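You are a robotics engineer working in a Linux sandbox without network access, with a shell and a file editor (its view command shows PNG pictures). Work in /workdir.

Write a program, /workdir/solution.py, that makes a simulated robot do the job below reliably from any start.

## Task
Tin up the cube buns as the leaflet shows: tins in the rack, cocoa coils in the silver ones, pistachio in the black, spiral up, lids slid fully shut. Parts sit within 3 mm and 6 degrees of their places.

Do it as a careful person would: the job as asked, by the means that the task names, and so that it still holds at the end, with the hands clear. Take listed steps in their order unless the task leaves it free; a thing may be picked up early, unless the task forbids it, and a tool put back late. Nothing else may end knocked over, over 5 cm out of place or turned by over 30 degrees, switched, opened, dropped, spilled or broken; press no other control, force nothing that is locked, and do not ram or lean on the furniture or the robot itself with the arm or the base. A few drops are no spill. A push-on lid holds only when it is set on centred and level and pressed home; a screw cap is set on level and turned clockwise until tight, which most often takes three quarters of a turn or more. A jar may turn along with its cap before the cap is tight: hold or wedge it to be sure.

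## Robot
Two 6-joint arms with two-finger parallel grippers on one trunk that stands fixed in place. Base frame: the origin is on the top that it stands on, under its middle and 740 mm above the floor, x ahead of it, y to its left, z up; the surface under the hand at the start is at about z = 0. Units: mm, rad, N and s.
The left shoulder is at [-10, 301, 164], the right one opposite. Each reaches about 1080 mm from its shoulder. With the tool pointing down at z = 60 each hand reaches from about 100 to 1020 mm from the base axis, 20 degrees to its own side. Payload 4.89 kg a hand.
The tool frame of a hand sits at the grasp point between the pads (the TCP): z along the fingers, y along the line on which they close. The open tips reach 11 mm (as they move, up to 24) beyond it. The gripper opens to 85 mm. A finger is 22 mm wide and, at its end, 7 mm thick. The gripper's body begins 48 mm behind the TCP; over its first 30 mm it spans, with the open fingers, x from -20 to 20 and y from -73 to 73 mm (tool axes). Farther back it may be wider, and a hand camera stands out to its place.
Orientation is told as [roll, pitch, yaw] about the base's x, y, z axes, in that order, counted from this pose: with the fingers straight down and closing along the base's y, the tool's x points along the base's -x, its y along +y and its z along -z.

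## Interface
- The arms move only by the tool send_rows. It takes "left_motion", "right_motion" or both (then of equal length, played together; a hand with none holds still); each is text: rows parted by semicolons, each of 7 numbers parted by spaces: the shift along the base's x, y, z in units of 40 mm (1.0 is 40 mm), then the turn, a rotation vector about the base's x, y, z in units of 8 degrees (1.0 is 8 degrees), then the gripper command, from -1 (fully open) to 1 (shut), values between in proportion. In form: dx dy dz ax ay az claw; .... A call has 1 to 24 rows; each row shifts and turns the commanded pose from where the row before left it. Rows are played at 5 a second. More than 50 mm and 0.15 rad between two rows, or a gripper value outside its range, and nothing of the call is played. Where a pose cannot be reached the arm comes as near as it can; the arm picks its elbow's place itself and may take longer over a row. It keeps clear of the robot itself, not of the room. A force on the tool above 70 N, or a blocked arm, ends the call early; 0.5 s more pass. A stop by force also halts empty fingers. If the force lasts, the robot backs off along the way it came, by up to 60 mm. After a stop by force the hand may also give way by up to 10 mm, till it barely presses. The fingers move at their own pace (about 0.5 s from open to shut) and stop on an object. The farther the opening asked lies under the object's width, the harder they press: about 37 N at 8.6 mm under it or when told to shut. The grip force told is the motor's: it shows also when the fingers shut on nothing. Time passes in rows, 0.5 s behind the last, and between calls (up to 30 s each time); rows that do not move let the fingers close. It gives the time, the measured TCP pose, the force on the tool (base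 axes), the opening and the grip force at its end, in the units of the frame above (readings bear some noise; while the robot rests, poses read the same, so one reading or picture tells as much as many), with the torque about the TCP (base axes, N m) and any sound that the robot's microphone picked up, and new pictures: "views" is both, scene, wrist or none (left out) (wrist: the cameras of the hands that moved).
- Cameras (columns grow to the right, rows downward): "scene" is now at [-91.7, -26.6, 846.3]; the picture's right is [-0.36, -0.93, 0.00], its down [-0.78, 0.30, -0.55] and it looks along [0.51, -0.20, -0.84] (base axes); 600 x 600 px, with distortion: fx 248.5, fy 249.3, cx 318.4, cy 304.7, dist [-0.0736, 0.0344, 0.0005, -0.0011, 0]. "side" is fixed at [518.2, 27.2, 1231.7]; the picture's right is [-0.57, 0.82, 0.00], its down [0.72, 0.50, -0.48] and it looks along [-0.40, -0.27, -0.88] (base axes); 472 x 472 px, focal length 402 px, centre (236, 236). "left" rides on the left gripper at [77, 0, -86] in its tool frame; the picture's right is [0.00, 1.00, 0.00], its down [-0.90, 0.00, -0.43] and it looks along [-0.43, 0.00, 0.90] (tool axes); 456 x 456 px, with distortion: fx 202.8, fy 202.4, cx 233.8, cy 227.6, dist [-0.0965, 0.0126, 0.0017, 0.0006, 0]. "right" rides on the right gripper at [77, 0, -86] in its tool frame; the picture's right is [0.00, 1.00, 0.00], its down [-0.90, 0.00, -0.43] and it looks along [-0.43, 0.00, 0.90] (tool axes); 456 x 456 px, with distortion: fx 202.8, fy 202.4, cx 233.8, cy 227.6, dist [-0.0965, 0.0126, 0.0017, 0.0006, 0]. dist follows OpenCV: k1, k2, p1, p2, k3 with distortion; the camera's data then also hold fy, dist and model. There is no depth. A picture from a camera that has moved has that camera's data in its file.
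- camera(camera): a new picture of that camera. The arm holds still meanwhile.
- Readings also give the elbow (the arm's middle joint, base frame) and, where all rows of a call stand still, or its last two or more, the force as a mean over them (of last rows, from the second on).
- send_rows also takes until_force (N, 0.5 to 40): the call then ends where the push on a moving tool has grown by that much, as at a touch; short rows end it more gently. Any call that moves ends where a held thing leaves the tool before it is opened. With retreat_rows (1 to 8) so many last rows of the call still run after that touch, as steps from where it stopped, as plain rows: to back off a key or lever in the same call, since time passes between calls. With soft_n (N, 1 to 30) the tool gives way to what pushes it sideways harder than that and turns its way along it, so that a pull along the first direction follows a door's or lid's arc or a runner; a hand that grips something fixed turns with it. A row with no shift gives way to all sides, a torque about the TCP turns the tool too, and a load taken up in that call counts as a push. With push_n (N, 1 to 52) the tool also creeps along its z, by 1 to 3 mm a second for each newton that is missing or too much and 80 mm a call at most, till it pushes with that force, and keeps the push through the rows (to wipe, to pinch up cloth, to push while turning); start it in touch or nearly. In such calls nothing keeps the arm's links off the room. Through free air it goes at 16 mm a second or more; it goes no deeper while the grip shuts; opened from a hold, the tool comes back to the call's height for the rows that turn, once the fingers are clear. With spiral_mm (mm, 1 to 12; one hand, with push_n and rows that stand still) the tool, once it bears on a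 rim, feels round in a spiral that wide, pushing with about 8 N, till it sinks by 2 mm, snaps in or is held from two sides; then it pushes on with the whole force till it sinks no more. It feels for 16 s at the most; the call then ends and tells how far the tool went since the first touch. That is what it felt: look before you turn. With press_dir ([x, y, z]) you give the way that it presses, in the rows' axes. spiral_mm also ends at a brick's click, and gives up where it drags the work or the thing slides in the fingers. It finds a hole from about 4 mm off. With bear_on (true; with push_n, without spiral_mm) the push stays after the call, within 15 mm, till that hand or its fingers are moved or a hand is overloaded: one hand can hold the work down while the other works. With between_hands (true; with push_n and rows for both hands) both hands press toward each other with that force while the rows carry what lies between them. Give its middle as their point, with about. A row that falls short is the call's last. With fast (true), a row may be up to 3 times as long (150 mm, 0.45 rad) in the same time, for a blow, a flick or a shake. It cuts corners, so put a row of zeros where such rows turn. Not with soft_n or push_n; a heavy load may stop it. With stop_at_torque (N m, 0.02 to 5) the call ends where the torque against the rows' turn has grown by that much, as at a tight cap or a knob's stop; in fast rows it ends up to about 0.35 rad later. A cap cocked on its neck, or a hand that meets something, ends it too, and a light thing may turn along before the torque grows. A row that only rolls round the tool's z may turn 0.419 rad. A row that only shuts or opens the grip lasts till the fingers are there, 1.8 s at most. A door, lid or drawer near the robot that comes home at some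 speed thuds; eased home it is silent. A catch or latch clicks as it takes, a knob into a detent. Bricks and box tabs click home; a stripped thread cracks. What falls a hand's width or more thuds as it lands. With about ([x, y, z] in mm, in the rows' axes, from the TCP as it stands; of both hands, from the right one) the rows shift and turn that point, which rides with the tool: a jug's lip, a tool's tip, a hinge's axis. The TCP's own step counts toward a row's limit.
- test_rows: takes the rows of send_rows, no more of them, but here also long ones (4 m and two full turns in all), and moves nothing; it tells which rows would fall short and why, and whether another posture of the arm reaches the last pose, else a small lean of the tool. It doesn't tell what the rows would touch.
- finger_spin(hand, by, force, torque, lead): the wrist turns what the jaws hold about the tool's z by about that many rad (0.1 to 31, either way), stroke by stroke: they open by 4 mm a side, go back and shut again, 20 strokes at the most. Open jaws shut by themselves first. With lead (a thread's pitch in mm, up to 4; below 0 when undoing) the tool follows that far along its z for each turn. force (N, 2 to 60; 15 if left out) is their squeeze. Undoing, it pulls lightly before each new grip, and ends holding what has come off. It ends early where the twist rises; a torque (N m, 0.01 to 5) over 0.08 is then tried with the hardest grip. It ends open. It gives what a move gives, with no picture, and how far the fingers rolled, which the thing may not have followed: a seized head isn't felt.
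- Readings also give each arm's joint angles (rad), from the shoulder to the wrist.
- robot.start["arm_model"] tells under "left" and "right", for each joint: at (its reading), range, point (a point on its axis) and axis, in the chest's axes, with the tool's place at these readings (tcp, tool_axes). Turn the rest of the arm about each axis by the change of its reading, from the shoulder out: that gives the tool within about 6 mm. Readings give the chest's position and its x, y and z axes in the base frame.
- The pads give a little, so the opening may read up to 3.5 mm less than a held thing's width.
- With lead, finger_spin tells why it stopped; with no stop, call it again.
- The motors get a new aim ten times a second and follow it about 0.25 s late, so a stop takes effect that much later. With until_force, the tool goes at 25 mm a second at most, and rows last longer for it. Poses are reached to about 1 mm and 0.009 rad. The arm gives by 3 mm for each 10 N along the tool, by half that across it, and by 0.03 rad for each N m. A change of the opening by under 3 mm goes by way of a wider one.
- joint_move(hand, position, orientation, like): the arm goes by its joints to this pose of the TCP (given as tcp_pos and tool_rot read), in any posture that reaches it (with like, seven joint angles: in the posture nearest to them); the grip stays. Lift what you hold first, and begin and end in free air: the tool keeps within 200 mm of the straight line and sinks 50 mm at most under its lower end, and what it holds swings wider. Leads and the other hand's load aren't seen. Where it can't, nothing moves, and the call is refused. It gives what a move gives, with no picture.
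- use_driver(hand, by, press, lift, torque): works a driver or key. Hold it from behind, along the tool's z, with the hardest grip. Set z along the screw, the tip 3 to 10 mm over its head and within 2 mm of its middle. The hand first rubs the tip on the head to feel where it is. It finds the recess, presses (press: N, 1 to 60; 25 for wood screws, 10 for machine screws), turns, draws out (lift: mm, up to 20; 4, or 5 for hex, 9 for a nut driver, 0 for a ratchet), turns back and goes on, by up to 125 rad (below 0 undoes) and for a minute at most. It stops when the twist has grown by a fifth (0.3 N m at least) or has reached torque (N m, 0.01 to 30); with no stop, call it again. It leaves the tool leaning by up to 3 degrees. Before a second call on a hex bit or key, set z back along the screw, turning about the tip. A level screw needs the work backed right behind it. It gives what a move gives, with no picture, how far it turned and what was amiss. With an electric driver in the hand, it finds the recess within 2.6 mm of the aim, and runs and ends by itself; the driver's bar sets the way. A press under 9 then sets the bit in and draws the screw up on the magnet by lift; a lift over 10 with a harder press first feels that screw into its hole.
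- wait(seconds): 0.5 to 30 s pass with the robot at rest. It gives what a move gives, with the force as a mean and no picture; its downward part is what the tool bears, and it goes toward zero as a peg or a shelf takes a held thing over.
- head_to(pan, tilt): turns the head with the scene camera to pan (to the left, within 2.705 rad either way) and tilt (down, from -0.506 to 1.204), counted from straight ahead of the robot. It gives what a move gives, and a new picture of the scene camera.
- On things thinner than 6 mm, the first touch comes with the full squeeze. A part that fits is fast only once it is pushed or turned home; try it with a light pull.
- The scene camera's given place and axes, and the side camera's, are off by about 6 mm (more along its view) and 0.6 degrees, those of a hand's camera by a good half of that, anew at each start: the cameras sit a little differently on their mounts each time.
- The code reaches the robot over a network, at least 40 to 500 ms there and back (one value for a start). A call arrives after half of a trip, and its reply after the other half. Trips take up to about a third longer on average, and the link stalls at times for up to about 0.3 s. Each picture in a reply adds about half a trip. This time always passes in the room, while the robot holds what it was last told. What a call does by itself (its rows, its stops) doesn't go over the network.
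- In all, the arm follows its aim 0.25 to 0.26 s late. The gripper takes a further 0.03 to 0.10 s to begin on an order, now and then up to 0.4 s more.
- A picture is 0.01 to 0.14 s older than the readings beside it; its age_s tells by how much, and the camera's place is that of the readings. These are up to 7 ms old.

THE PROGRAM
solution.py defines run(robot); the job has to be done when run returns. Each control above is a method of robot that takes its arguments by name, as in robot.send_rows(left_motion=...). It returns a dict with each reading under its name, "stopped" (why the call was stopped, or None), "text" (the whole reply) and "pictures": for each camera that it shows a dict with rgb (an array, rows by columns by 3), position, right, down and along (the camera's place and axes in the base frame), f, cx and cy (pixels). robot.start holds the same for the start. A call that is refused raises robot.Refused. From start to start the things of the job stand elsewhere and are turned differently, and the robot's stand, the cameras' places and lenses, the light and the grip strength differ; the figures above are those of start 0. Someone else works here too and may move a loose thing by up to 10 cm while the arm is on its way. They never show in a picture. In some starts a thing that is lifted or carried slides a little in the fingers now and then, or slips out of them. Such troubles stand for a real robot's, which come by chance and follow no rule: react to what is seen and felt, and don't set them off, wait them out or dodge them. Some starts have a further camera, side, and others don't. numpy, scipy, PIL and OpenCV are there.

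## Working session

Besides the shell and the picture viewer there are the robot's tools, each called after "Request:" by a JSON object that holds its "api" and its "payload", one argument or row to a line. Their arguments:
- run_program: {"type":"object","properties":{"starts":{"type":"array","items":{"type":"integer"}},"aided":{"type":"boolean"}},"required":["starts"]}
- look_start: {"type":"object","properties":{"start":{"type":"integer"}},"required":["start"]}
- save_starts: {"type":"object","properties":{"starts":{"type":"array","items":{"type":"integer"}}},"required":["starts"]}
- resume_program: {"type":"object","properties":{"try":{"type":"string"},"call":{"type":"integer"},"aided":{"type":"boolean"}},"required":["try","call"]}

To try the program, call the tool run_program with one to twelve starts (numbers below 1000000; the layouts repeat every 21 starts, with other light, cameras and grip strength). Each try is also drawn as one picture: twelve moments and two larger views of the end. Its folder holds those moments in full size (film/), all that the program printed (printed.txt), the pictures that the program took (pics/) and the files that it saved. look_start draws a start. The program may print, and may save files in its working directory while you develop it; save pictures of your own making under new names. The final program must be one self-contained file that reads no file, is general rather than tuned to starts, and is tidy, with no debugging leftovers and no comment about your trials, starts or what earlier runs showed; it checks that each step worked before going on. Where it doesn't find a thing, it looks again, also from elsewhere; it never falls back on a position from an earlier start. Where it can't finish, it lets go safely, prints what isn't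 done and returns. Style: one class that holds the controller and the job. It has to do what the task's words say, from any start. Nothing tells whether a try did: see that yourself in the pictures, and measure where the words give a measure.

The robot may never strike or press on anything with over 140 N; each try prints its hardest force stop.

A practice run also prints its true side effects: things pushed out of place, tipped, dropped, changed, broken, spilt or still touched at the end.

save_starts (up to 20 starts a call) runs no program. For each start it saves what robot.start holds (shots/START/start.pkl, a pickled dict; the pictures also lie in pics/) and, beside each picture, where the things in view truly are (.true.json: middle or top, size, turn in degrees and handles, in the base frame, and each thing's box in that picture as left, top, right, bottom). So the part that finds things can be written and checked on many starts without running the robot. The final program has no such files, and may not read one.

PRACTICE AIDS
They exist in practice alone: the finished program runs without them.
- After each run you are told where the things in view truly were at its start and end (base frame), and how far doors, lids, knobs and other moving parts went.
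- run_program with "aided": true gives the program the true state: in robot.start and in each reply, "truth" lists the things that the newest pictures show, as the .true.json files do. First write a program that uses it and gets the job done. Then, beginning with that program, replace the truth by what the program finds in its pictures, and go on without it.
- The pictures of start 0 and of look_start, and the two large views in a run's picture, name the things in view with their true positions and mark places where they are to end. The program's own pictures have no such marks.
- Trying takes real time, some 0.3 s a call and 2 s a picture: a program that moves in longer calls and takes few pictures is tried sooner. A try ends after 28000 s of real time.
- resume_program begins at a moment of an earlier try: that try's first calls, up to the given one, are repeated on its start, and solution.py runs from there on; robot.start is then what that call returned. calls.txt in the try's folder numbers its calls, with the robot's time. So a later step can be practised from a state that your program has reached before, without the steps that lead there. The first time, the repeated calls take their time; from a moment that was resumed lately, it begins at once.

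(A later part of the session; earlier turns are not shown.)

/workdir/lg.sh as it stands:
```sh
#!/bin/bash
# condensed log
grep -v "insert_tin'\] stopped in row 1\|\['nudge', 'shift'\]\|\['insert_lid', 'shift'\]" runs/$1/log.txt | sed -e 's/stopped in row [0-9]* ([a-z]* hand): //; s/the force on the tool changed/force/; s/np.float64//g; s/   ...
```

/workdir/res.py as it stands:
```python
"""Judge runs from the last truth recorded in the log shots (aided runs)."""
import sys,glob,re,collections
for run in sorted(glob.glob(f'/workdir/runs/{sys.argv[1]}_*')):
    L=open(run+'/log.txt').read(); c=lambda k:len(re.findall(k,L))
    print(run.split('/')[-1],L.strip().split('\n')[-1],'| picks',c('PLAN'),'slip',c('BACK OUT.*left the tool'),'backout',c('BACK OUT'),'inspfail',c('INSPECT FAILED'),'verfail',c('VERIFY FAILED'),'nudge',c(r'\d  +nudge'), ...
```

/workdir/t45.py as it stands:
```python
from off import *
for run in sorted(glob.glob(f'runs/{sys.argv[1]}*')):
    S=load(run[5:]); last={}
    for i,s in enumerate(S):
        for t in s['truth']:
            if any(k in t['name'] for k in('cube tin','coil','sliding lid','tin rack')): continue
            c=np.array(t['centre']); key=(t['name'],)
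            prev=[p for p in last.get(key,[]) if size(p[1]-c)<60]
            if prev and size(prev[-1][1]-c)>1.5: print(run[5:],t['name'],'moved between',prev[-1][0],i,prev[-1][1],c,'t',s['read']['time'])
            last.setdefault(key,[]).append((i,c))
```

Request:
{"api": "run_program", "payload": {
  "starts": [112,113,114,115,116,117,118,119,120,121,126,134],
  "aided": true
}}

```text
start 112: the program ran to its end; ended at 667 s after 516 calls; force stops 0; side effects: none; picture: runs/026_start112/film.png
truly, at the start (base frame, mm): tin rack middle [252.0, 50.0, 15.0], turned -90.0 degrees; cube tin middle [92.0, 287.0, 28.0], turned 50.0 degrees; cocoa dough coil middle [438.0, -148.0, 14.0], turned -147.0 degrees; sliding lid middle [129.0, -200.0, 13.0], turned 140.0 degrees; cube tin middle [361.0, 410.0, 28.0], turned -42.0 degrees; pistachio dough coil middle [444.0, 106.0, 14.0], turned -28.0 degrees; sliding lid middle [172.0, -335.0, 13.0], turned -160.0 degrees; cube tin middle [190.0, 396.0, 28.0], turned -30.0 degrees; cocoa dough coil middle [344.0, -51.0, 22.0], turned 37.0 degrees; sliding lid middle [468.0, -392.0, 13.0], turned -122.0 degrees; cube tin middle [448.0, 282.0, 28.0], turned 176.0 degrees; pistachio dough coil middle [143.0, -83.0, 14.0], turned -130.0 degrees; sliding lid middle [289.0, -232.0, 13.0], turned 131.0 degrees; leaflet middle [610.0, 63.0, 133.0], turned -86.0 degrees; pastry board middle [376.0, 50.0, 4.0], turned -90.0 degrees
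truly, at the end (base frame, mm): tin rack middle [252.0, 50.0, 15.0], turned -90.0 degrees; cube tin middle [262.0, 6.0, 31.0], turned 90.0 degrees; cocoa dough coil middle [261.0, 183.0, 21.0], turned -115.0 degrees; sliding lid middle [263.0, 6.0, 67.0], turned -90.0 degrees; cube tin middle [262.0, -82.0, 31.0], turned -90.0 degrees; pistachio dough coil middle [262.0, 94.0, 21.0], turned 6.0 degrees; sliding lid middle [263.0, -81.0, 67.0], turned -90.0 degrees; cube tin middle [262.0, 183.0, 31.0], turned -90.0 degrees; cocoa dough coil middle [261.0, 5.0, 21.0], turned 95.0 degrees; sliding lid middle [263.0, 94.0, 67.0], turned -91.0 degrees; cube tin middle [262.0, 94.0, 31.0], turned -90.0 degrees; pistachio dough coil middle [262.0, -83.0, 21.0], turned -158.0 degrees; sliding lid middle [263.0, 183.0, 67.0], turned -90.0 degrees; pastry board middle [376.0, 50.0, 4.0], turned -90.0 degrees; leaflet middle [610.0, 63.0, 133.0], turned -86.0 degrees
Trouble with a tin: the fingers did not close on the part
All four buns are tinned up.

start 113: the program ran to its end; ended at 816 s after 585 calls; force stops 0; side effects: none; picture: runs/026_start113/film.png
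truly, at the start (base frame, mm): tin rack middle [231.0, -373.0, 15.0], turned -85.0 degrees; cube tin middle [91.0, -229.0, 28.0], turned 9.0 degrees; cocoa dough coil middle [344.0, -104.0, 14.0], turned -132.0 degrees; sliding lid middle [145.0, -643.0, 13.0], turned 128.0 degrees; cube tin middle [120.0, 47.0, 28.0], turned -46.0 degrees; pistachio dough coil middle [420.0, -554.0, 14.0], turned 107.0 degrees; sliding lid middle [468.0, -660.0, 13.0], turned -103.0 degrees; cube tin middle [463.0, 10.0, 28.0], turned -119.0 degrees; cocoa dough coil middle [357.0, -284.0, 22.0], turned -47.0 degrees; sliding lid middle [350.0, -718.0, 13.0], turned 150.0 degrees; cube tin middle [200.0, -90.0, 28.0], turned 59.0 degrees; pistachio dough coil middle [426.0, -433.0, 19.0], turned 72.0 degrees; sliding lid middle [332.0, -610.0, 13.0], turned -176.0 degrees; leaflet middle [580.0, -280.0, 133.0], turned -89.0 degrees; pastry board middle [384.0, -333.0, 4.0], turned -94.0 degrees; drying board middle [406.0, 165.0, 10.0], turned -90.0 degrees
truly, at the end (base frame, mm): tin rack middle [231.0, -373.0, 15.0], turned -86.0 degrees; cube tin middle [244.0, -415.0, 31.0], turned -86.0 degrees; cocoa dough coil middle [231.0, -241.0, 21.0], turned -99.0 degrees; sliding lid middle [245.0, -415.0, 67.0], turned -86.0 degrees; cube tin middle [238.0, -329.0, 31.0], turned 94.0 degrees; pistachio dough coil middle [250.0, -502.0, 21.0], turned 23.0 degrees; sliding lid middle [239.0, -328.0, 67.0], turned -86.0 degrees; cube tin middle [231.0, -241.0, 31.0], turned -86.0 degrees; cocoa dough coil middle [244.0, -415.0, 21.0], turned -42.0 degrees; sliding lid middle [232.0, -242.0, 67.0], turned -86.0 degrees; cube tin middle [251.0, -503.0, 31.0], turned -86.0 degrees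; pistachio dough coil middle [237.0, -329.0, 21.0], turned -147.0 degrees; sliding lid middle [252.0, -503.0, 67.0], turned -86.0 degrees; pastry board middle [384.0, -333.0, 4.0], turned -94.0 degrees; leaflet middle [580.0, -280.0, 133.0], turned -89.0 degrees
Trouble with a coil: stopped in row 3 (right hand): the arm was blocked (arm near the robot's body); the commanded pose is now the measured one
All four buns are tinned up.

start 114: the program ran to its end; ended at 669 s after 517 calls; force stops 0; side effects: none; picture: runs/026_start114/film.png
truly, at the start (base frame, mm): tin rack middle [270.0, 14.0, 15.0], turned -90.0 degrees; cube tin middle [251.0, 328.0, 28.0], turned -25.0 degrees; cocoa dough coil middle [392.0, 128.0, 22.0], turned 134.0 degrees; sliding lid middle [200.0, -249.0, 13.0], turned 176.0 degrees; cube tin middle [140.0, 238.0, 28.0], turned 173.0 degrees; pistachio dough coil middle [104.0, 71.0, 14.0], turned -20.0 degrees; sliding lid middle [246.0, -350.0, 13.0], turned -118.0 degrees; cube tin middle [357.0, 404.0, 28.0], turned 12.0 degrees; cocoa dough coil middle [534.0, 403.0, 14.0], turned -101.0 degrees; sliding lid middle [408.0, -340.0, 13.0], turned 143.0 degrees; cube tin middle [423.0, 306.0, 28.0], turned 66.0 degrees; pistachio dough coil middle [90.0, -35.0, 14.0], turned 42.0 degrees; sliding lid middle [414.0, -148.0, 13.0], turned -43.0 degrees; docker frame middle [406.0, 572.0, 24.0], turned -180.0 degrees; drying board middle [406.0, 565.0, 10.0], turned -90.0 degrees; leaflet middle [608.0, 139.0, 133.0], turned -87.0 degrees
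truly, at the end (base frame, mm): tin rack middle [271.0, 14.0, 15.0], turned -90.0 degrees; cube tin middle [281.0, -30.0, 31.0], turned -90.0 degrees; sliding lid middle [282.0, -29.0, 67.0], turned -90.0 degrees; cube tin middle [281.0, -117.0, 31.0], turned -90.0 degrees; pistachio dough coil middle [280.0, 59.0, 21.0], turned -140.0 degrees; sliding lid middle [281.0, 58.0, 67.0], turned -90.0 degrees; cube tin middle [280.0, 146.0, 31.0], turned 90.0 degrees; sliding lid middle [281.0, 146.0, 67.0], turned -90.0 degrees; cube tin middle [280.0, 58.0, 31.0], turned 90.0 degrees; pistachio dough coil middle [280.0, -118.0, 21.0], turned -49.0 degrees; sliding lid middle [282.0, -117.0, 67.0], turned -90.0 degrees; pastry board middle [396.0, 77.0, 4.0], turned -90.0 degrees; leaflet middle [608.0, 139.0, 133.0], turned -87.0 degrees
Trouble with a coil: the fingers did not close on the part
All four buns are tinned up.

start 115: the program ran to its end; ended at 561 s after 478 calls; force stops 0; side effects: none; picture: runs/026_start115/film.png
truly, at the start (base frame, mm): tin rack middle [129.0, 8.0, 15.0], turned -88.0 degrees; cube tin middle [386.0, 369.0, 28.0], turned 93.0 degrees; cocoa dough coil middle [409.0, 183.0, 22.0], turned 142.0 degrees; sliding lid middle [263.0, -107.0, 13.0], turned 113.0 degrees; cube tin middle [217.0, 249.0, 28.0], turned 166.0 degrees; pistachio dough coil middle [415.0, -114.0, 14.0], turned 137.0 degrees; sliding lid middle [174.0, -332.0, 13.0], turned 109.0 degrees; cube tin middle [406.0, 468.0, 28.0], turned -164.0 degrees; cocoa dough coil middle [455.0, 84.0, 22.0], turned 129.0 degrees; sliding lid middle [317.0, -220.0, 13.0], turned 165.0 degrees; cube tin middle [216.0, 338.0, 28.0], turned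 -98.0 degrees; pistachio dough coil middle [237.0, 166.0, 14.0], turned -6.0 degrees; sliding lid middle [260.0, 53.0, 13.0], turned 37.0 degrees; leaflet middle [609.0, 62.0, 133.0], turned -90.0 degrees; pastry board middle [416.0, 151.0, 4.0], turned -84.0 degrees; brownie pack middle [146.0, -635.0, 9.0], turned -4.0 degrees
truly, at the end (base frame, mm): tin rack middle [129.0, 8.0, 15.0], turned -88.0 degrees; cube tin middle [135.0, 141.0, 31.0], turned 92.0 degrees; cocoa dough coil middle [134.0, 140.0, 21.0], turned 138.0 degrees; sliding lid middle [135.0, 142.0, 67.0], turned -88.0 degrees; cube tin middle [144.0, -123.0, 31.0], turned -88.0 degrees; sliding lid middle [142.0, -36.0, 67.0], turned -88.0 degrees; cube tin middle [141.0, -36.0, 31.0], turned -88.0 degrees; cocoa dough coil middle [142.0, -36.0, 21.0], turned -135.0 degrees; sliding lid middle [145.0, -123.0, 67.0], turned -88.0 degrees; cube tin middle [138.0, 53.0, 31.0], turned -88.0 degrees; pistachio dough coil middle [138.0, 53.0, 21.0], turned 30.0 degrees; sliding lid middle [139.0, 53.0, 67.0], turned -88.0 degrees; pastry board middle [416.0, 151.0, 4.0], turned -84.0 degrees; leaflet middle [609.0, 62.0, 133.0], turned -90.0 degrees
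All four buns are tinned up.

start 116: the program ran to its end; ended at 639 s after 465 calls; force stops 0; side effects: none; picture: runs/026_start116/film.png
truly, at the start (base frame, mm): tin rack middle [255.0, 50.0, 15.0], turned -89.0 degrees; cube tin middle [72.0, 287.0, 28.0], turned -112.0 degrees; cocoa dough coil middle [349.0, -304.0, 14.0], turned 97.0 degrees; sliding lid middle [186.0, -359.0, 13.0], turned 125.0 degrees; cube tin middle [184.0, 477.0, 28.0], turned 125.0 degrees; pistachio dough coil middle [422.0, 106.0, 22.0], turned -42.0 degrees; sliding lid middle [114.0, -97.0, 13.0], turned 136.0 degrees; cube tin middle [330.0, 332.0, 28.0], turned -27.0 degrees; cocoa dough coil middle [108.0, 38.0, 14.0], turned 104.0 degrees; sliding lid middle [59.0, -204.0, 13.0], turned 22.0 degrees; cube tin middle [139.0, 165.0, 28.0], turned -26.0 degrees; pistachio dough coil middle [438.0, -150.0, 14.0], turned 74.0 degrees; sliding lid middle [254.0, -210.0, 13.0], turned -101.0 degrees; leaflet middle [610.0, 6.0, 133.0], turned -86.0 degrees; pastry board middle [398.0, 62.0, 4.0], turned -96.0 degrees
truly, at the end (base frame, mm): tin rack middle [255.0, 50.0, 15.0], turned -89.0 degrees; cube tin middle [265.0, 6.0, 31.0], turned -90.0 degrees; cocoa dough coil middle [264.0, 6.0, 21.0], turned 98.0 degrees; sliding lid middle [264.0, 182.0, 67.0], turned -89.0 degrees; cube tin middle [266.0, -83.0, 31.0], turned 91.0 degrees; pistachio dough coil middle [267.0, -83.0, 21.0], turned -70.0 degrees; sliding lid middle [265.0, 95.0, 67.0], turned -89.0 degrees; cube tin middle [264.0, 183.0, 31.0], turned 91.0 degrees; cocoa dough coil middle [263.0, 183.0, 21.0], turned -160.0 degrees; sliding lid middle [266.0, 6.0, 67.0],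 turned -90.0 degrees; cube tin middle [264.0, 94.0, 31.0], turned -89.0 degrees; pistachio dough coil middle [265.0, 95.0, 21.0], turned 75.0 degrees; sliding lid middle [267.0, -83.0, 67.0], turned -89.0 degrees; pastry board middle [398.0, 62.0, 4.0], turned -96.0 degrees; leaflet middle [610.0, 6.0, 133.0], turned -86.0 degrees; docker handle middle [264.0, 576.0, 12.0], turned -87.0 degrees
All four buns are tinned up.

start 117: the program ran to its end; ended at 673 s after 557 calls; force stops 0; side effects: none; picture: runs/026_start117/film.png
truly, at the start (base frame, mm): tin rack middle [248.0, -138.0, 15.0], turned -90.0 degrees; cube tin middle [242.0, 118.0, 28.0], turned 14.0 degrees; cocoa dough coil middle [375.0, -159.0, 22.0], turned 71.0 degrees; sliding lid middle [254.0, -554.0, 13.0], turned 12.0 degrees; cube tin middle [487.0, 122.0, 28.0], turned 8.0 degrees; pistachio dough coil middle [261.0, -446.0, 14.0], turned 79.0 degrees; sliding lid middle [33.0, -258.0, 13.0], turned 1.0 degrees; cube tin middle [181.0, 220.0, 28.0], turned -60.0 degrees; cocoa dough coil middle [392.0, -337.0, 22.0], turned -105.0 degrees; sliding lid middle [137.0, -257.0, 13.0], turned 8.0 degrees; cube tin middle [377.0, 122.0, 28.0], turned -84.0 degrees; pistachio dough coil middle [426.0, 25.0, 14.0], turned -107.0 degrees; sliding lid middle [91.0, -154.0, 13.0], turned 127.0 degrees; leaflet middle [603.0, -182.0, 133.0], turned -82.0 degrees; pastry board middle [391.0, -231.0, 4.0], turned -83.0 degrees
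truly, at the end (base frame, mm): tin rack middle [249.0, -138.0, 15.0], turned -90.0 degrees; cube tin middle [259.0, -7.0, 31.0], turned 90.0 degrees; cocoa dough coil middle [259.0, -183.0, 21.0], turned 99.0 degrees; sliding lid middle [260.0, -94.0, 67.0], turned -90.0 degrees; cube tin middle [259.0, -95.0, 31.0], turned 90.0 degrees; pistachio dough coil middle [259.0, -271.0, 21.0], turned 144.0 degrees; sliding lid middle [260.0, -183.0, 67.0], turned -90.0 degrees; cube tin middle [259.0, -183.0, 31.0], turned -90.0 degrees; cocoa dough coil middle [258.0, -7.0, 21.0], turned -38.0 degrees; sliding lid middle [261.0, -271.0, 67.0], turned -90.0 degrees; cube tin middle [260.0, -271.0, 31.0], turned -90.0 degrees; pistachio dough coil middle [259.0, -95.0, 21.0], turned -40.0 degrees; sliding lid middle [260.0, -6.0, 67.0], turned -90.0 degrees; pastry board middle [391.0, -231.0, 4.0], turned -83.0 degrees; leaflet middle [603.0, -182.0, 133.0], turned -82.0 degrees
Trouble with a lid: the held thing left the tool
All four buns are tinned up.

start 118: the program ran to its end; ended at 538 s after 481 calls; force stops 0; side effects: none; picture: runs/026_start118/film.png
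truly, at the start (base frame, mm): tin rack middle [252.0, 50.0, 15.0], turned -90.0 degrees; cube tin middle [101.0, 96.0, 28.0], turned -80.0 degrees; cocoa dough coil middle [371.0, -13.0, 22.0], turned -67.0 degrees; sliding lid middle [142.0, -206.0, 13.0], turned -28.0 degrees; cube tin middle [139.0, 223.0, 28.0], turned -105.0 degrees; pistachio dough coil middle [404.0, -161.0, 18.0], turned 59.0 degrees; sliding lid middle [439.0, -283.0, 13.0], turned -17.0 degrees; cube tin middle [468.0, 416.0, 28.0], turned -2.0 degrees; cocoa dough coil middle [421.0, 239.0, 14.0], turned -38.0 degrees; sliding lid middle [256.0, -420.0, 13.0], turned 167.0 degrees; cube tin middle [247.0, 376.0, 28.0], turned -143.0 degrees; pistachio dough coil middle [413.0, 333.0, 14.0], turned 96.0 degrees; sliding lid middle [257.0, -221.0, 13.0], turned -24.0 degrees; pastry board middle [407.0, 5.0, 4.0], turned -81.0 degrees; leaflet middle [588.0, 122.0, 133.0], turned -90.0 degrees
truly, at the end (base frame, mm): tin rack middle [253.0, 50.0, 15.0], turned -90.0 degrees; cube tin middle [264.0, 183.0, 31.0], turned -90.0 degrees; cocoa dough coil middle [264.0, 183.0, 21.0], turned -91.0 degrees; sliding lid middle [265.0, 95.0, 67.0], turned -90.0 degrees; cube tin middle [264.0, 95.0, 31.0], turned -90.0 degrees; pistachio dough coil middle [263.0, 95.0, 21.0], turned 66.0 degrees; sliding lid middle [264.0, -80.0, 67.0], turned -90.0 degrees; cube tin middle [263.0, 7.0, 31.0], turned -90.0 degrees; cocoa dough coil middle [263.0, 8.0, 21.0], turned -91.0 degrees; sliding lid middle [265.0, 182.0, 67.0], turned -90.0 degrees; cube tin middle [262.0, -81.0, 31.0], turned -90.0 degrees; pistachio dough coil middle [262.0, -80.0, 21.0], turned 37.0 degrees; sliding lid middle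 [264.0, 6.0, 67.0], turned -90.0 degrees; docker handle middle [264.0, 576.0, 12.0], turned -87.0 degrees; pastry board middle [407.0, 5.0, 4.0], turned -81.0 degrees; drying board middle [406.0, 565.0, 10.0], turned -90.0 degrees
All four buns are tinned up.

start 119: the program ran to its end; ended at 593 s after 541 calls; force stops 0; side effects: none; picture: runs/026_start119/film.png
truly, at the start (base frame, mm): tin rack middle [212.0, -91.0, 15.0], turned -90.0 degrees; cube tin middle [40.0, 99.0, 28.0], turned -160.0 degrees; cocoa dough coil middle [162.0, 199.0, 14.0], turned 150.0 degrees; sliding lid middle [334.0, -329.0, 13.0], turned 112.0 degrees; cube tin middle [66.0, 273.0, 28.0], turned -125.0 degrees; pistachio dough coil middle [-1.0, -245.0, 14.0], turned -125.0 degrees; sliding lid middle [216.0, -390.0, 13.0], turned -91.0 degrees; cube tin middle [369.0, 269.0, 28.0], turned -153.0 degrees; cocoa dough coil middle [306.0, 34.0, 22.0], turned -23.0 degrees; sliding lid middle [97.0, -189.0, 13.0], turned 154.0 degrees; cube tin middle [94.0, -75.0, 28.0], turned 85.0 degrees; pistachio dough coil middle [400.0, -94.0, 14.0], turned -16.0 degrees; sliding lid middle [325.0, -510.0, 13.0], turned -98.0 degrees; leaflet middle [542.0, -159.0, 133.0], turned -90.0 degrees; pastry board middle [326.0, -100.0, 4.0], turned -90.0 degrees
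truly, at the end (base frame, mm): tin rack middle [212.0, -91.0, 15.0], turned -90.0 degrees; cube tin middle [221.0, -135.0, 31.0], turned -90.0 degrees; cocoa dough coil middle [221.0, -136.0, 21.0], turned 151.0 degrees; sliding lid middle [222.0, -134.0, 67.0], turned -90.0 degrees; cube tin middle [221.0, -224.0, 31.0], turned 90.0 degrees; pistachio dough coil middle [221.0, -225.0, 21.0], turned -152.0 degrees; sliding lid middle [222.0, -224.0, 67.0], turned -90.0 degrees; cube tin middle [222.0, 41.0, 31.0], turned -90.0 degrees; cocoa dough coil middle [221.0, 40.0, 21.0], turned 28.0 degrees; sliding lid middle [223.0, 41.0, 67.0], turned -90.0 degrees; cube tin middle [222.0, -47.0, 31.0], turned 90.0 degrees; pistachio dough coil middle [222.0, -47.0, 21.0], turned 51.0 degrees; sliding lid middle [223.0, -47.0, 67.0], turned -90.0 degrees; pastry board middle [326.0, -100.0, 4.0], turned -90.0 degrees; leaflet middle [542.0, -159.0, 133.0], turned -90.0 degrees
Trouble with a lid: the fingers did not close on the part
Trouble with a lid: the held thing left the tool
All four buns are tinned up.

start 120: the program ran to its end; ended at 729 s after 613 calls; force stops 0; side effects: none; picture: runs/026_start120/film.png
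truly, at the start (base frame, mm): tin rack middle [252.0, 50.0, 15.0], turned -90.0 degrees; cube tin middle [60.0, 270.0, 28.0], turned 169.0 degrees; cocoa dough coil middle [349.0, -79.0, 22.0], turned -9.0 degrees; sliding lid middle [226.0, -195.0, 13.0], turned -12.0 degrees; cube tin middle [205.0, 361.0, 28.0], turned 50.0 degrees; pistachio dough coil middle [445.0, 0.0, 18.0], turned -152.0 degrees; sliding lid middle [224.0, -312.0, 13.0], turned 6.0 degrees; cube tin middle [358.0, 407.0, 28.0], turned -3.0 degrees; cocoa dough coil middle [414.0, 201.0, 19.0], turned 162.0 degrees; sliding lid middle [369.0, -293.0, 13.0], turned 116.0 degrees; cube tin middle [426.0, 294.0, 28.0], turned -37.0 degrees; pistachio dough coil middle [329.0, 279.0, 14.0], turned -146.0 degrees; sliding lid middle [421.0, -170.0, 13.0], turned -24.0 degrees; leaflet middle [609.0, 40.0, 133.0], turned -95.0 degrees; pastry board middle [393.0, 43.0, 4.0], turned -97.0 degrees
truly, at the end (base frame, mm): tin rack middle [254.0, 50.0, 15.0], turned -89.0 degrees; cube tin middle [265.0, 7.0, 31.0], turned 90.0 degrees; cocoa dough coil middle [264.0, 5.0, 21.0], turned 44.0 degrees; sliding lid middle [264.0, 183.0, 67.0], turned -89.0 degrees; cube tin middle [265.0, -83.0, 31.0], turned 91.0 degrees; pistachio dough coil middle [265.0, -83.0, 21.0], turned -94.0 degrees; sliding lid middle [266.0, 8.0, 67.0], turned -89.0 degrees; cube tin middle [263.0, 183.0, 31.0], turned 91.0 degrees; cocoa dough coil middle [263.0, 183.0, 21.0], turned 160.0 degrees; sliding lid middle [265.0, 94.0, 67.0], turned -90.0 degrees; cube tin middle [264.0, 93.0, 31.0], turned -89.0 degrees; pistachio dough coil middle [264.0, 93.0, 21.0], turned -146.0 degrees; sliding lid middle [266.0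, -83.0, 67.0], turned -89.0 degrees; pastry board middle [393.0, 43.0, 4.0], turned -97.0 degrees; leaflet middle [609.0, 40.0, 133.0], turned -95.0 degrees
Trouble with a lid: the fingers did not close on the part
Trouble with a lid: the lid does not slide on
Trouble with a lid: the lid does not slide on
Trouble with a lid: the held thing left the tool
All four buns are tinned up.

start 121: the program ran to its end; ended at 676 s after 478 calls; force stops 0; side effects: none; picture: runs/026_start121/film.png
truly, at the start (base frame, mm): tin rack middle [266.0, 43.0, 15.0], turned -88.0 degrees; cube tin middle [224.0, 304.0, 28.0], turned 147.0 degrees; cocoa dough coil middle [475.0, -36.0, 14.0], turned 21.0 degrees; sliding lid middle [212.0, -286.0, 13.0], turned 29.0 degrees; cube tin middle [452.0, 278.0, 28.0], turned 140.0 degrees; pistachio dough coil middle [440.0, -225.0, 14.0], turned -10.0 degrees; sliding lid middle [306.0, -412.0, 13.0], turned -101.0 degrees; cube tin middle [230.0, 420.0, 28.0], turned -166.0 degrees; cocoa dough coil middle [131.0, -18.0, 14.0], turned 158.0 degrees; sliding lid middle [529.0, -203.0, 13.0], turned 107.0 degrees; cube tin middle [361.0, 304.0, 28.0], turned -93.0 degrees; pistachio dough coil middle [131.0, 116.0, 14.0], turned -78.0 degrees; sliding lid middle [353.0, -244.0, 13.0], turned -105.0 degrees; leaflet middle [631.0, 92.0, 133.0], turned -90.0 degrees; pastry board middle [376.0, 50.0, 4.0], turned -90.0 degrees; brownie pack middle [146.0, -685.0, 9.0], turned -4.0 degrees
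truly, at the end (base frame, mm): tin rack middle [268.0, 43.0, 15.0], turned -89.0 degrees; cube tin middle [276.0, 176.0, 31.0], turned 91.0 degrees; cocoa dough coil middle [275.0, 177.0, 21.0], turned 48.0 degrees; sliding lid middle [281.0, -88.0, 67.0], turned -89.0 degrees; cube tin middle [277.0, 88.0, 31.0], turned 91.0 degrees; sliding lid middle [277.0, 177.0, 67.0], turned -89.0 degrees; cube tin middle [278.0, 0.0, 31.0], turned 91.0 degrees; cocoa dough coil middle [278.0, 0.0, 21.0], turned 74.0 degrees; sliding lid middle [280.0, 1.0, 67.0], turned -89.0 degrees; cube tin middle [280.0, -89.0, 31.0], turned -89.0 degrees; pistachio dough coil middle [280.0, -89.0, 21.0], turned -79.0 degrees; sliding lid middle [278.0, 88.0, 67.0], turned -89.0 degrees; pastry board middle [376.0, 50.0, 4.0], turned -90.0 degrees; docker handle middle [264.0, 576.0, 12.0], turned -87.0 degrees; drying board middle [406.0, 565.0, 10.0], turned -90.0 degrees; docker frame middle [406.0, 572.0, 24.0], turned -180.0 degrees
Trouble with a lid: the fingers did not close on the part
All four buns are tinned up.

start 126: the program ran to its end; ended at 584 s after 465 calls; force stops 0; side effects: none; picture: runs/026_start126/film.png
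truly, at the start (base frame, mm): tin rack middle [260.0, -34.0, 15.0], turned -89.0 degrees; cube tin middle [255.0, 247.0, 28.0], turned 37.0 degrees; cocoa dough coil middle [292.0, -258.0, 14.0], turned -11.0 degrees; sliding lid middle [115.0, -301.0, 13.0], turned -171.0 degrees; cube tin middle [139.0, 164.0, 28.0], turned 101.0 degrees; pistachio dough coil middle [440.0, -49.0, 14.0], turned -109.0 degrees; sliding lid middle [198.0, -641.0, 13.0], turned -59.0 degrees; cube tin middle [489.0, 193.0, 28.0], turned -101.0 degrees; cocoa dough coil middle [360.0, 122.0, 14.0], turned -55.0 degrees; sliding lid middle [342.0, -553.0, 13.0], turned -138.0 degrees; cube tin middle [94.0, -135.0, 28.0], turned 167.0 degrees; pistachio dough coil middle [467.0, 75.0, 14.0], turned -133.0 degrees; sliding lid middle [248.0, -395.0, 13.0], turned 153.0 degrees; pastry board middle [376.0, -150.0, 4.0], turned -90.0 degrees; leaflet middle [626.0, -123.0, 133.0], turned -88.0 degrees
truly, at the end (base frame, mm): tin rack middle [260.0, -34.0, 15.0], turned -89.0 degrees; cube tin middle [267.0, 98.0, 31.0], turned 91.0 degrees; cocoa dough coil middle [271.0, -78.0, 21.0], turned -40.0 degrees; sliding lid middle [274.0, -168.0, 67.0], turned -89.0 degrees; cube tin middle [269.0, 10.0, 31.0], turned 91.0 degrees; pistachio dough coil middle [271.0, 9.0, 21.0], turned -81.0 degrees; sliding lid middle [272.0, -78.0, 67.0], turned -89.0 degrees; cube tin middle [271.0, -78.0, 31.0], turned -89.0 degrees; cocoa dough coil middle [267.0, 98.0, 21.0], turned -22.0 degrees; sliding lid middle [268.0, 98.0, 67.0], turned -89.0 degrees; cube tin middle [273.0, -167.0, 31.0], turned -89.0 degrees; pistachio dough coil middle [273.0, -168.0, 21.0], turned -105.0 degrees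; sliding lid middle [270.0, 10.0, 67.0], turned -89.0 degrees; pastry board middle [376.0, -150.0, 4.0], turned -90.0 degrees; leaflet middle [626.0, -123.0, 133.0], turned -88.0 degrees
All four buns are tinned up.

start 134: the program ran to its end; ended at 657 s after 535 calls; force stops 0; side effects: none; picture: runs/026_start134/film.png
truly, at the start (base frame, mm): tin rack middle [231.0, -373.0, 15.0], turned -85.0 degrees; cube tin middle [91.0, -229.0, 28.0], turned 9.0 degrees; cocoa dough coil middle [344.0, -104.0, 14.0], turned -132.0 degrees; sliding lid middle [145.0, -643.0, 13.0], turned 128.0 degrees; cube tin middle [120.0, 47.0, 28.0], turned -46.0 degrees; pistachio dough coil middle [420.0, -554.0, 14.0], turned 107.0 degrees; sliding lid middle [468.0, -660.0, 13.0], turned -103.0 degrees; cube tin middle [463.0, 10.0, 28.0], turned -119.0 degrees; cocoa dough coil middle [357.0, -284.0, 22.0], turned -47.0 degrees; sliding lid middle [350.0, -718.0, 13.0], turned 150.0 degrees; cube tin middle [200.0, -90.0, 28.0], turned 59.0 degrees; pistachio dough coil middle [426.0, -433.0, 19.0], turned 72.0 degrees; sliding lid middle [332.0, -610.0, 13.0], turned -176.0 degrees; drying board middle [406.0, 165.0, 10.0], turned -90.0 degrees; docker frame middle [406.0, 172.0, 24.0], turned -180.0 degrees; leaflet middle [580.0, -280.0, 133.0], turned -89.0 degrees
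truly, at the end (base frame, mm): tin rack middle [232.0, -373.0, 15.0], turned -86.0 degrees; cube tin middle [245.0, -417.0, 31.0], turned -86.0 degrees; cocoa dough coil middle [231.0, -242.0, 21.0], turned -96.0 degrees; sliding lid middle [238.0, -330.0, 67.0], turned -86.0 degrees; cube tin middle [238.0, -329.0, 31.0], turned 94.0 degrees; pistachio dough coil middle [238.0, -329.0, 21.0], turned -158.0 degrees; sliding lid middle [245.0, -418.0, 67.0], turned -86.0 degrees; cube tin middle [231.0, -241.0, 31.0], turned -85.0 degrees; cocoa dough coil middle [245.0, -417.0, 21.0], turned -49.0 degrees; sliding lid middle [232.0, -242.0, 67.0], turned -85.0 degrees; cube tin middle [252.0, -504.0, 31.0], turned -86.0 degrees; pistachio dough coil middle [253.0, -504.0, 21.0], turned -45.0 degrees; sliding lid middle [252.0, -505.0, 67.0], turned -86.0 degrees; pastry board middle [384.0, -333.0, 4.0], turned -94.0 degrees; leaflet middle [580.0, -280.0, 133.0], turned -89.0 degrees
All four buns are tinned up.
```

```bash
cd /workdir; python res.py 026; python t45.py 026_ | head; for n in 113 120; do echo == $n; ./lg.sh 026_start$n 190 | grep -B7 -A1 "BACK OUT\|FAILED" | grep -v "SEEK\|^--"; done; for n in 114 115 121; do grep " content" runs/026_start$n/log.txt | cut -c1-110; done
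```

```text
026_start112 667 #102 END cpu 57 | picks 13 slip 0 backout 1 inspfail 0 verfail 0 nudge 4 askew 0 jam 0 pour 0 noplan 0 err 0 | All four buns are tinned up.
026_start113 816 #99 END cpu 66 | picks 13 slip 0 backout 1 inspfail 0 verfail 0 nudge 4 askew 0 jam 2 pour 0 noplan 0 err 0 | All four buns are tinned up.
026_start114 669 #106 END cpu 61 | picks 13 slip 0 backout 1 inspfail 0 verfail 0 nudge 2 askew 0 jam 1 pour 0 noplan 0 err 0 | All four buns are tinned up.
026_start115 561 #98 END cpu 65 | picks 13 slip 0 backout 0 inspfail 0 verfail 0 nudge 2 askew 0 jam 0 pour 0 noplan 0 err 0 | All four buns are tinned up.
026_start116 638 #90 END cpu 67 | picks 12 slip 0 backout 0 inspfail 0 verfail 0 nudge 1 askew 0 jam 0 pour 0 noplan 0 err 0 | All four buns are tinned up.
026_start117 673 #109 END cpu 116 | picks 14 slip 1 backout 1 inspfail 0 verfail 0 nudge 2 askew 0 jam 0 pour 0 noplan 1 err 0 | All four buns are tinned up.
026_start118 538 #96 END cpu 49 | picks 12 slip 0 backout 0 inspfail 0 verfail 0 nudge 4 askew 0 jam 0 pour 0 noplan 0 err 0 | All four buns are tinned up.
026_start119 593 #108 END cpu 58 | picks 14 slip 1 backout 2 inspfail 0 verfail 0 nudge 4 askew 0 jam 0 pour 0 noplan 0 err 0 | All four buns are tinned up.
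026_start120 729 #119 END cpu 73 | picks 16 slip 1 backout 4 inspfail 0 verfail 0 nudge 1 askew 0 jam 5 pour 0 noplan 0 err 0 | All four buns are tinned up.
026_start121 676 #97 END cpu 57 | picks 13 slip 0 backout 1 inspfail 0 verfail 0 nudge 1 askew 0 jam 1 pour 0 noplan 0 err 0 | All four buns are tinned up.
026_start126 584 #92 END cpu 64 | picks 12 slip 0 backout 0 inspfail 0 verfail 0 nudge 2 askew 0 jam 0 pour 0 noplan 0 err 0 | All four buns are tinned up.
026_start134 657 #90 END cpu 50 | picks 12 slip 0 backout 0 inspfail 0 verfail 0 nudge 2 askew 0 jam 1 pour 0 noplan 0 err 0 | All four buns are tinned up.
== 113
399 #57 content 1 q0.94 [-0.8 -1.4] ERR[ 0.8 0.3 -0.3] tilt0 tin ERR[0.2 0.6 0. ] tilt0
399 #57 PLAN coil (421.2,-436.6,7.3 y0 t26) -> 1 right lean 15/15 w 42 cost 48 
411 #59 inspect 0.85 0.75 (422.8,-432.4,6.3 y-10 t18) [ 1.6 4.2 -1. ] ERR[1. 0.2 0.3] tilt19
411 #59 PLAN coil (422.8,-432.4,6.3 y-10 t18) -> 1 right lean 18/0 w 42 cost 41 
422 #61 inspect 0.88 0.82 (423.0,-432.6,5.9 y-10 t17) [ 0.3 -0.2 -0.3] ERR[ 1. -0.3 0. ] tilt19
437 #62 hold q0.84 [ 1. -0.3 -0.3] [ 0.2 0. -0. ] w 42.0 rack q0.76 [-1.6 -0. ] ERR[-0.7 1.1 0.2] tilt3 
449 #62 stop ['look_from', 'travel'] the arm was blocked (arm near [ 224.2 -311.4 138.9] F [ 0.4 0.3 -0.3] w 85.0 []
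449 #62 BACK OUT holding False the arm was blocked (arm near the robot's body); 
== 120
333 #65 content 1 q0.68 [ 0.3 -0.5] ERR[-0.5 0.2 -0.3] tilt0 tin ERR[ 0. -0.6 0. ] tilt0
333 #65 PLAN coil (349.3,-79.6,7.8 y-0 t0) -> 2 right lean 0/0 w 42 cost 1 
339 #67 inspect 0.93 0.96 (349.1,-79.3,7.8 y-1 t0) [-0.2 0.3 0. ] ERR[ 0.1 -0.3 -0.5] tilt0
348 #68 hold q0.83 [-1. -0.7 -0.3] [-0.1 0. -0. ] w 42.0 rack q0.83 [0. 0.] ERR[0.7 0.4 0.4] tilt0 
358 #70 content 0 q0.80 [ 1.4 -0.8] ERR[-0. -0.2 -0.3] tilt0 tin ERR[-0.2 -0.8 0. ] tilt0
358 #70 PLAN lid (372.7,-292.3,0.0 y-64 t0) -> 0 right lean 0/0 w 3 cost 6 
364 #72 inspect 0.69 0.68 (370.8,-292.5,0.0 y-65 t0) [-1.9 -0.2 0. ] ERR[ 1.8 0.5 -0.3] tilt0
372 #72 BACK OUT holding False the fingers did not close on the part
465 #86 verify lid True q0.92 [ 0.7 0.1 51. ] [ 0. 0. -0.9] rack q0.74 [-0.2 0.3] ERR[-0.4 0.1 -0.3] tilt0
465 #86 PLAN lid (225.5,-195.5,0.0 y-12 t0) -> 2 right lean 15/15 w 3 cost 27 
471 #88 inspect 0.96 1.00 (225.6,-195.0,0.0 y-12 t0) [0.1 0.4 0. ] ERR[-0.4 -0. -0.3] tilt0
485 #89 hold q0.76 [-1.5 0.4 -0.3] [-0. -3.2 -0.1] w 2.7 rack q0.72 [ 1.4 -0.6] ERR[-0.1 -1.3 1.4] tilt0 tin ERR[ 1.2 -1.3 0. ] tilt0
494 #89 stop ['insert_lid', '<genexpr>'] force [195.8 0.2 91.7] F [-0.3 0.2 0.9] w 2.7 []
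498 #90 hold q0.77 [-1.5 0.4 -0.7] [-0. -3.4 -0.1] w 2.7 rack q0.64 [-0. 0.] ERR[ 0.6 -1.2 0.9] tilt3 tin ERR[0.2 0.7 0. ] tilt0
506 #90 stop ['insert_lid', '<genexpr>'] force [196. 0.3 91.6] F [ 0.1 -0.2 0.3] w 2.7 []
510 #90 BACK OUT holding True the lid does not slide on
520 #90 stop ['back_out', 'put_down'] force [ 223.6 -224.6 36.3] F [ 1. -1.5 -0.1] w 2.7 []
576 #99 verify lid True q0.86 [ 0.2 0.2 51. ] [0. 0. 1.4] rack q0.61 [-1.9 -0.4] ERR[ 0. -1.1 -0.3] tilt0
576 #99 PLAN lid (224.0,-312.6,0.0 y6 t0) -> 2 right lean 30/30 w 3 cost 40 
582 #101 inspect 0.85 0.85 (224.0,-312.1,0.0 y6 t0) [0. 0.5 0. ] ERR[-0. -0.1 -0.3] tilt0
597 #102 hold q0.77 [-1.7 0.8 4.7] [-0.1 -0.1 -0.1] w 2.8 rack q0.58 [ 1.8 -0.6] ERR[ 0.3 -0.9 -0. ] tilt2 tin ERR[ 0.6 -0.3 0. ] tilt0
603 #102 stop ['insert_lid', '<genexpr>'] force [196. -2.2 95.3] F [0. 0.3 1.8] w 2.8 []
606 #103 hold q0.77 [-1.5 0.5 4. ] [-0.1 -0.1 -0.1] w 2.8 rack q0.54 [ 0. -0.] ERR[ 0.9 -0.2 0.6] tilt2 tin ERR[-0.4 0.7 0. ] tilt0
612 #103 stop ['insert_lid', '<genexpr>'] force [195.7 -2. 95. ] F [-0.6 0.2 1.1] w 2.8 []
616 #103 BACK OUT holding True the lid does not slide on
625 #103 stop ['back_out', 'put_down'] force [ 234.1 -341.3 44.2] F [-0.7 0.7 -0.1] w 2.8 []
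626 #103 stop ['back_out', 'put_down'] force [ 234. -341.3 44. ] F [-0.2 0.3 -0.3] w 2.8 []
639 #107 discover lid ['(222.5,-312.7,0.0 y6 t0) sNone q1.01 l0.7 ERR[-0.5 -0.7 -0.3] tilt0'] 
639 #107 truth [([223.0, -312.0, 13.0], 0)]
639 #107 PLAN lid (222.5,-312.7,0.0 y6 t0) -> 2 right lean 30/30 w 3 cost 49 
650 #109 inspect 0.81 0.73 (222.8,-312.8,0.0 y5 t0) [ 0.3 -0.1 0. ] ERR[-0.2 -0.8 -0.3] tilt0
659 #109 BACK OUT holding False the held thing left the tool
317 #60   content 0 q0.61 [1.  2.3] ERR[-0.8  0.1 -0.3] tilt0 tin ERR[-0.1  0.   0. ] tilt0
332 #62   content 0 q0.75 [0.7 0.7] ERR[-0.1  0.5 -0.3] tilt0 tin ERR[0.2 0.2 0. ] tilt0
396 #73   content 1 q0.84 [-1.1 -0.4] ERR[ 0.5  0.8 -0.3] tilt0 tin ERR[-0.1 -0.3  0. ] tilt0
429 #78   content 1 q0.83 [-0.4 -3.1] ERR[-0.1  0.6 -0.3] tilt0 tin ERR[0.1 0.3 0. ] tilt0
443 #80   content 1 q0.74 [ 0.2 -1.2] ERR[-1.   0.2 -0.3] tilt0 tin ERR[ 0.3 -0.6  0. ] tilt0
490 #85   content 0 q0.87 [-0.8 -0.9] ERR[ 0.5  0.9 -0.3] tilt0 tin ERR[0.4 1.  0. ] tilt0
248 #53   content 1 q0.94 [-3.8  0.3] ERR[-0.2  0.8 -0.3] tilt0 tin ERR[-0.4 -0.   0. ] tilt0
261 #55   content 1 q0.78 [ 0.  -0.2] ERR[ 0.4 -0.3 -0.3] tilt0 tin ERR[-0.5 -0.3  0. ] tilt0
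287 #60   content 0 q0.88 [-0.1  1. ] ERR[-0.3  0.3 -0.3] tilt0 tin ERR[-0.4  0.2  0. ] tilt0
310 #65   content 0 q0.88 [ 1.1 -0.6] ERR[-0.3  0.3 -0.3] tilt0 tin ERR[-0.8  0.4  0. ] tilt0
333 #70   content 1 q0.98 [1.2 1.9] ERR[-0.2  0.4 -0.3] tilt0 tin ERR[-0.2  0.5  0. ] tilt0
345 #72   content 1 q0.83 [0.1 0.1] ERR[-0.4  0.2 -0.3] tilt0 tin ERR[-0.5  0.4  0. ] tilt0
324 #53   content 0 q0.88 [-0.8 -0.5] ERR[-0.7  0.4 -0.3] tilt0 tin ERR[-0.1 -0.3  0. ] tilt0
361 #58   content 1 q0.98 [1.4 0.7] ERR[-0.2  0.  -0.3] tilt0 tin ERR[-0.  -0.6  0. ] tilt0
397 #63   content 0 q0.91 [0.3 0. ] ERR[-0.1 -0.2 -0.3] tilt0 tin ERR[-0.1  0.1  0. ] tilt0
430 #68   content 1 q0.80 [-4.2 -2.9] ERR[-0.4  0.  -0.3] tilt0 tin ERR[-0.4 -0.2  0. ] tilt0
448 #70   content 1 q0.67 [-0.8 -0.1] ERR[-0.6  0.4 -0.3] tilt0 tin ERR[-0.5 -0.4  0. ] tilt0
```

```bash
cd /workdir; ./lg.sh 026_start117 190 | grep -B8 -A12 "BACK OUT" ; ./lg.sh 026_start113 190 | grep -A12 "BACK OUT"; cat t34.py
```

```text
537 #87 SEEK lid [ 248.8 -137.8 12. ]
547 #91 discover lid [] 
547 #91 discover lid [] 
547 #91 discover lid [] 
595 #98 discover lid ['(32.4,-258.4,0.0 y1 t0) sNone q0.97 l0.4 ERR[-0.6 -0.4 -0.3] tilt0'] 
595 #98 truth [([259.0, -94.0, 67.0], 0), ([260.0, -271.0, 67.0], 0), ([259.0, -6.0, 67.0], 0)]
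595 #98 PLAN lid (32.4,-258.4,0.0 y1 t0) -> 2 left lean 0/0 w 70 cost 115 
607 #100 inspect 1.03 1.02 (32.6,-259.1,0.0 y1 t0) [ 0.2 -0.6 0. ] ERR[-0.4 -1.1 -0.3] tilt0
618 #100 BACK OUT holding False the held thing left the tool
622 #100 SEEK lid [ 197. -195.2 118.1]
629 #104 discover lid ['(136.0,-198.3,0.0 y-64 t0) sNone q0.96 l0.6 ERR[-0. -1.3 -0.3] tilt0'] 
629 #104 truth [([259.0, -94.0, 67.0], 0), ([136.0, -197.0, 13.0], 0), ([260.0, -271.0, 67.0], 0), ([259.0, -6.0, 67.0], 0)]
629 #104 PLAN lid (136.0,-198.3,0.0 y-64 t0) -> 2 left lean 0/0 w 3 cost 24 
645 #106 inspect 0.85 0.80 (136.5,-198.3,0.0 y-64 t0) [0.5 0.1 0. ] ERR[ 0.5 -1.3 -0.3] tilt0
657 #107 hold q0.72 [1.2 0.1 0.3] [ 0. -0. -0.] w 2.7 rack q0.60 [1.4 0.5] ERR[-0.2 -0.4 0.7] tilt0 tin ERR[ 1.5 -0. 0. ] tilt0
666 #107 stop ['carry_out', 'insert_lid'] force [ 230.5 -185.4 88.5] F [-0.7 -0.4 -0.1] w 2.7 []
671 #109 verify lid True q0.88 [ 0.6 0.2 51. ] [0. 0. 0.] rack q0.79 [-0.6 -0.6] ERR[ 0.3 -1.1 -0.3] tilt0
673 #109 END 
449 #62 BACK OUT holding False the arm was blocked (arm near the robot's body); 
452 #62 SEEK coil [ 224.5 -311.7 138.9]
465 #66 discover coil [] 
472 #68 content 1 q0.92 [2.1 4.1] ERR[ 0.6 1.2 -0.3] tilt0 tin ERR[0.4 1. 0. ] tilt0
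472 #68 nudge
489 #70 content 1 q0.99 [-0.4 -1. ] ERR[ 1.1 -0.1 -0.3] tilt0 tin ERR[1.1 0.6 0. ] tilt0
489 #70 truth [([230.0, -240.0, 21.0], 0), ([248.0, -503.0, 21.0], 0), ([357.0, -284.0, 22.0], 0), ([235.0, -328.0, 21.0], 0)]
489 #70 PLAN coil (357.3,-284.0,7.7 y-0 t0) -> 2 right lean 15/15 w 42 cost 49 
497 #72 inspect 0.95 0.92 (357.8,-283.6,7.3 y-0 t0) [ 0.5 0.4 -0.4] ERR[ 0.8 0.4 -1. ] tilt0
508 #73 hold q0.84 [-1.8 0.1 1. ] [0.1 0.1 0. ] w 42.5 rack q0.94 [ 0. -0.] ERR[ 3. 0.5 -2.3] tilt1 
525 #75 content 0 q0.93 [-3.7 -2.2] ERR[ 0.8 0.2 -0.3] tilt0 tin ERR[0.3 0.6 0. ] tilt0
525 #75 nudge
541 #77 content 0 q0.93 [-0.9 -0.5] ERR[ 1. 0.4 -0.3] tilt0 tin ERR[0.6 0.5 0. ] tilt0
import glob,re,sys,numpy as np
R=[]
for f in sorted(sum([glob.glob(f'runs/{r}_*/log.txt') for r in sys.argv[1:]],[])):
    L=open(f).read().split('\n'); cur=None
    for i,l in enumerate(L):
        m=re.search(r'PLAN (\w+) .* lean (\d+)/(\d+) w (\d+)',l)
        if m: cur=m.groups(); k=0
        if '  hold q' in l and cur and cur[0]=='lid':
            k+=1; v=[np.array(x.split(),float) for x in re.findall(r'\[([-\d. ]+)\]',l)]; t=re.search(r'tilt(\d+)',l)
            out='?'
            for n in L[i+1:]:
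                if 'genexpr' in n: out='JAM'; break
                if 'VERIFY F' in n: out='VERFAIL'; break
                if 'verify' in n: out='ok'; break
                if 'BACK OUT' in n: out='back'; break
                if '  hold q' in n: out='notouch'; break
            R.append((f.split('/')[1],cur[2],cur[3],k,v[0],v[1],int(t.group(1)) if t else -1,out))
for w in ('3','70'):
    print('width',w,'first-try ok',sum(r[2]==w and r[3]==1 and r[7]=='ok' for r in R),'of',sum(r[2]==w and r[3]==1 for r in R))
    for r in R:
        if r[2]==w and (r[7]!='ok' or r[3]>1 or r[6]>1 or np.hypot(*r[4][[0,2]])>3): print('  ',*r)
```

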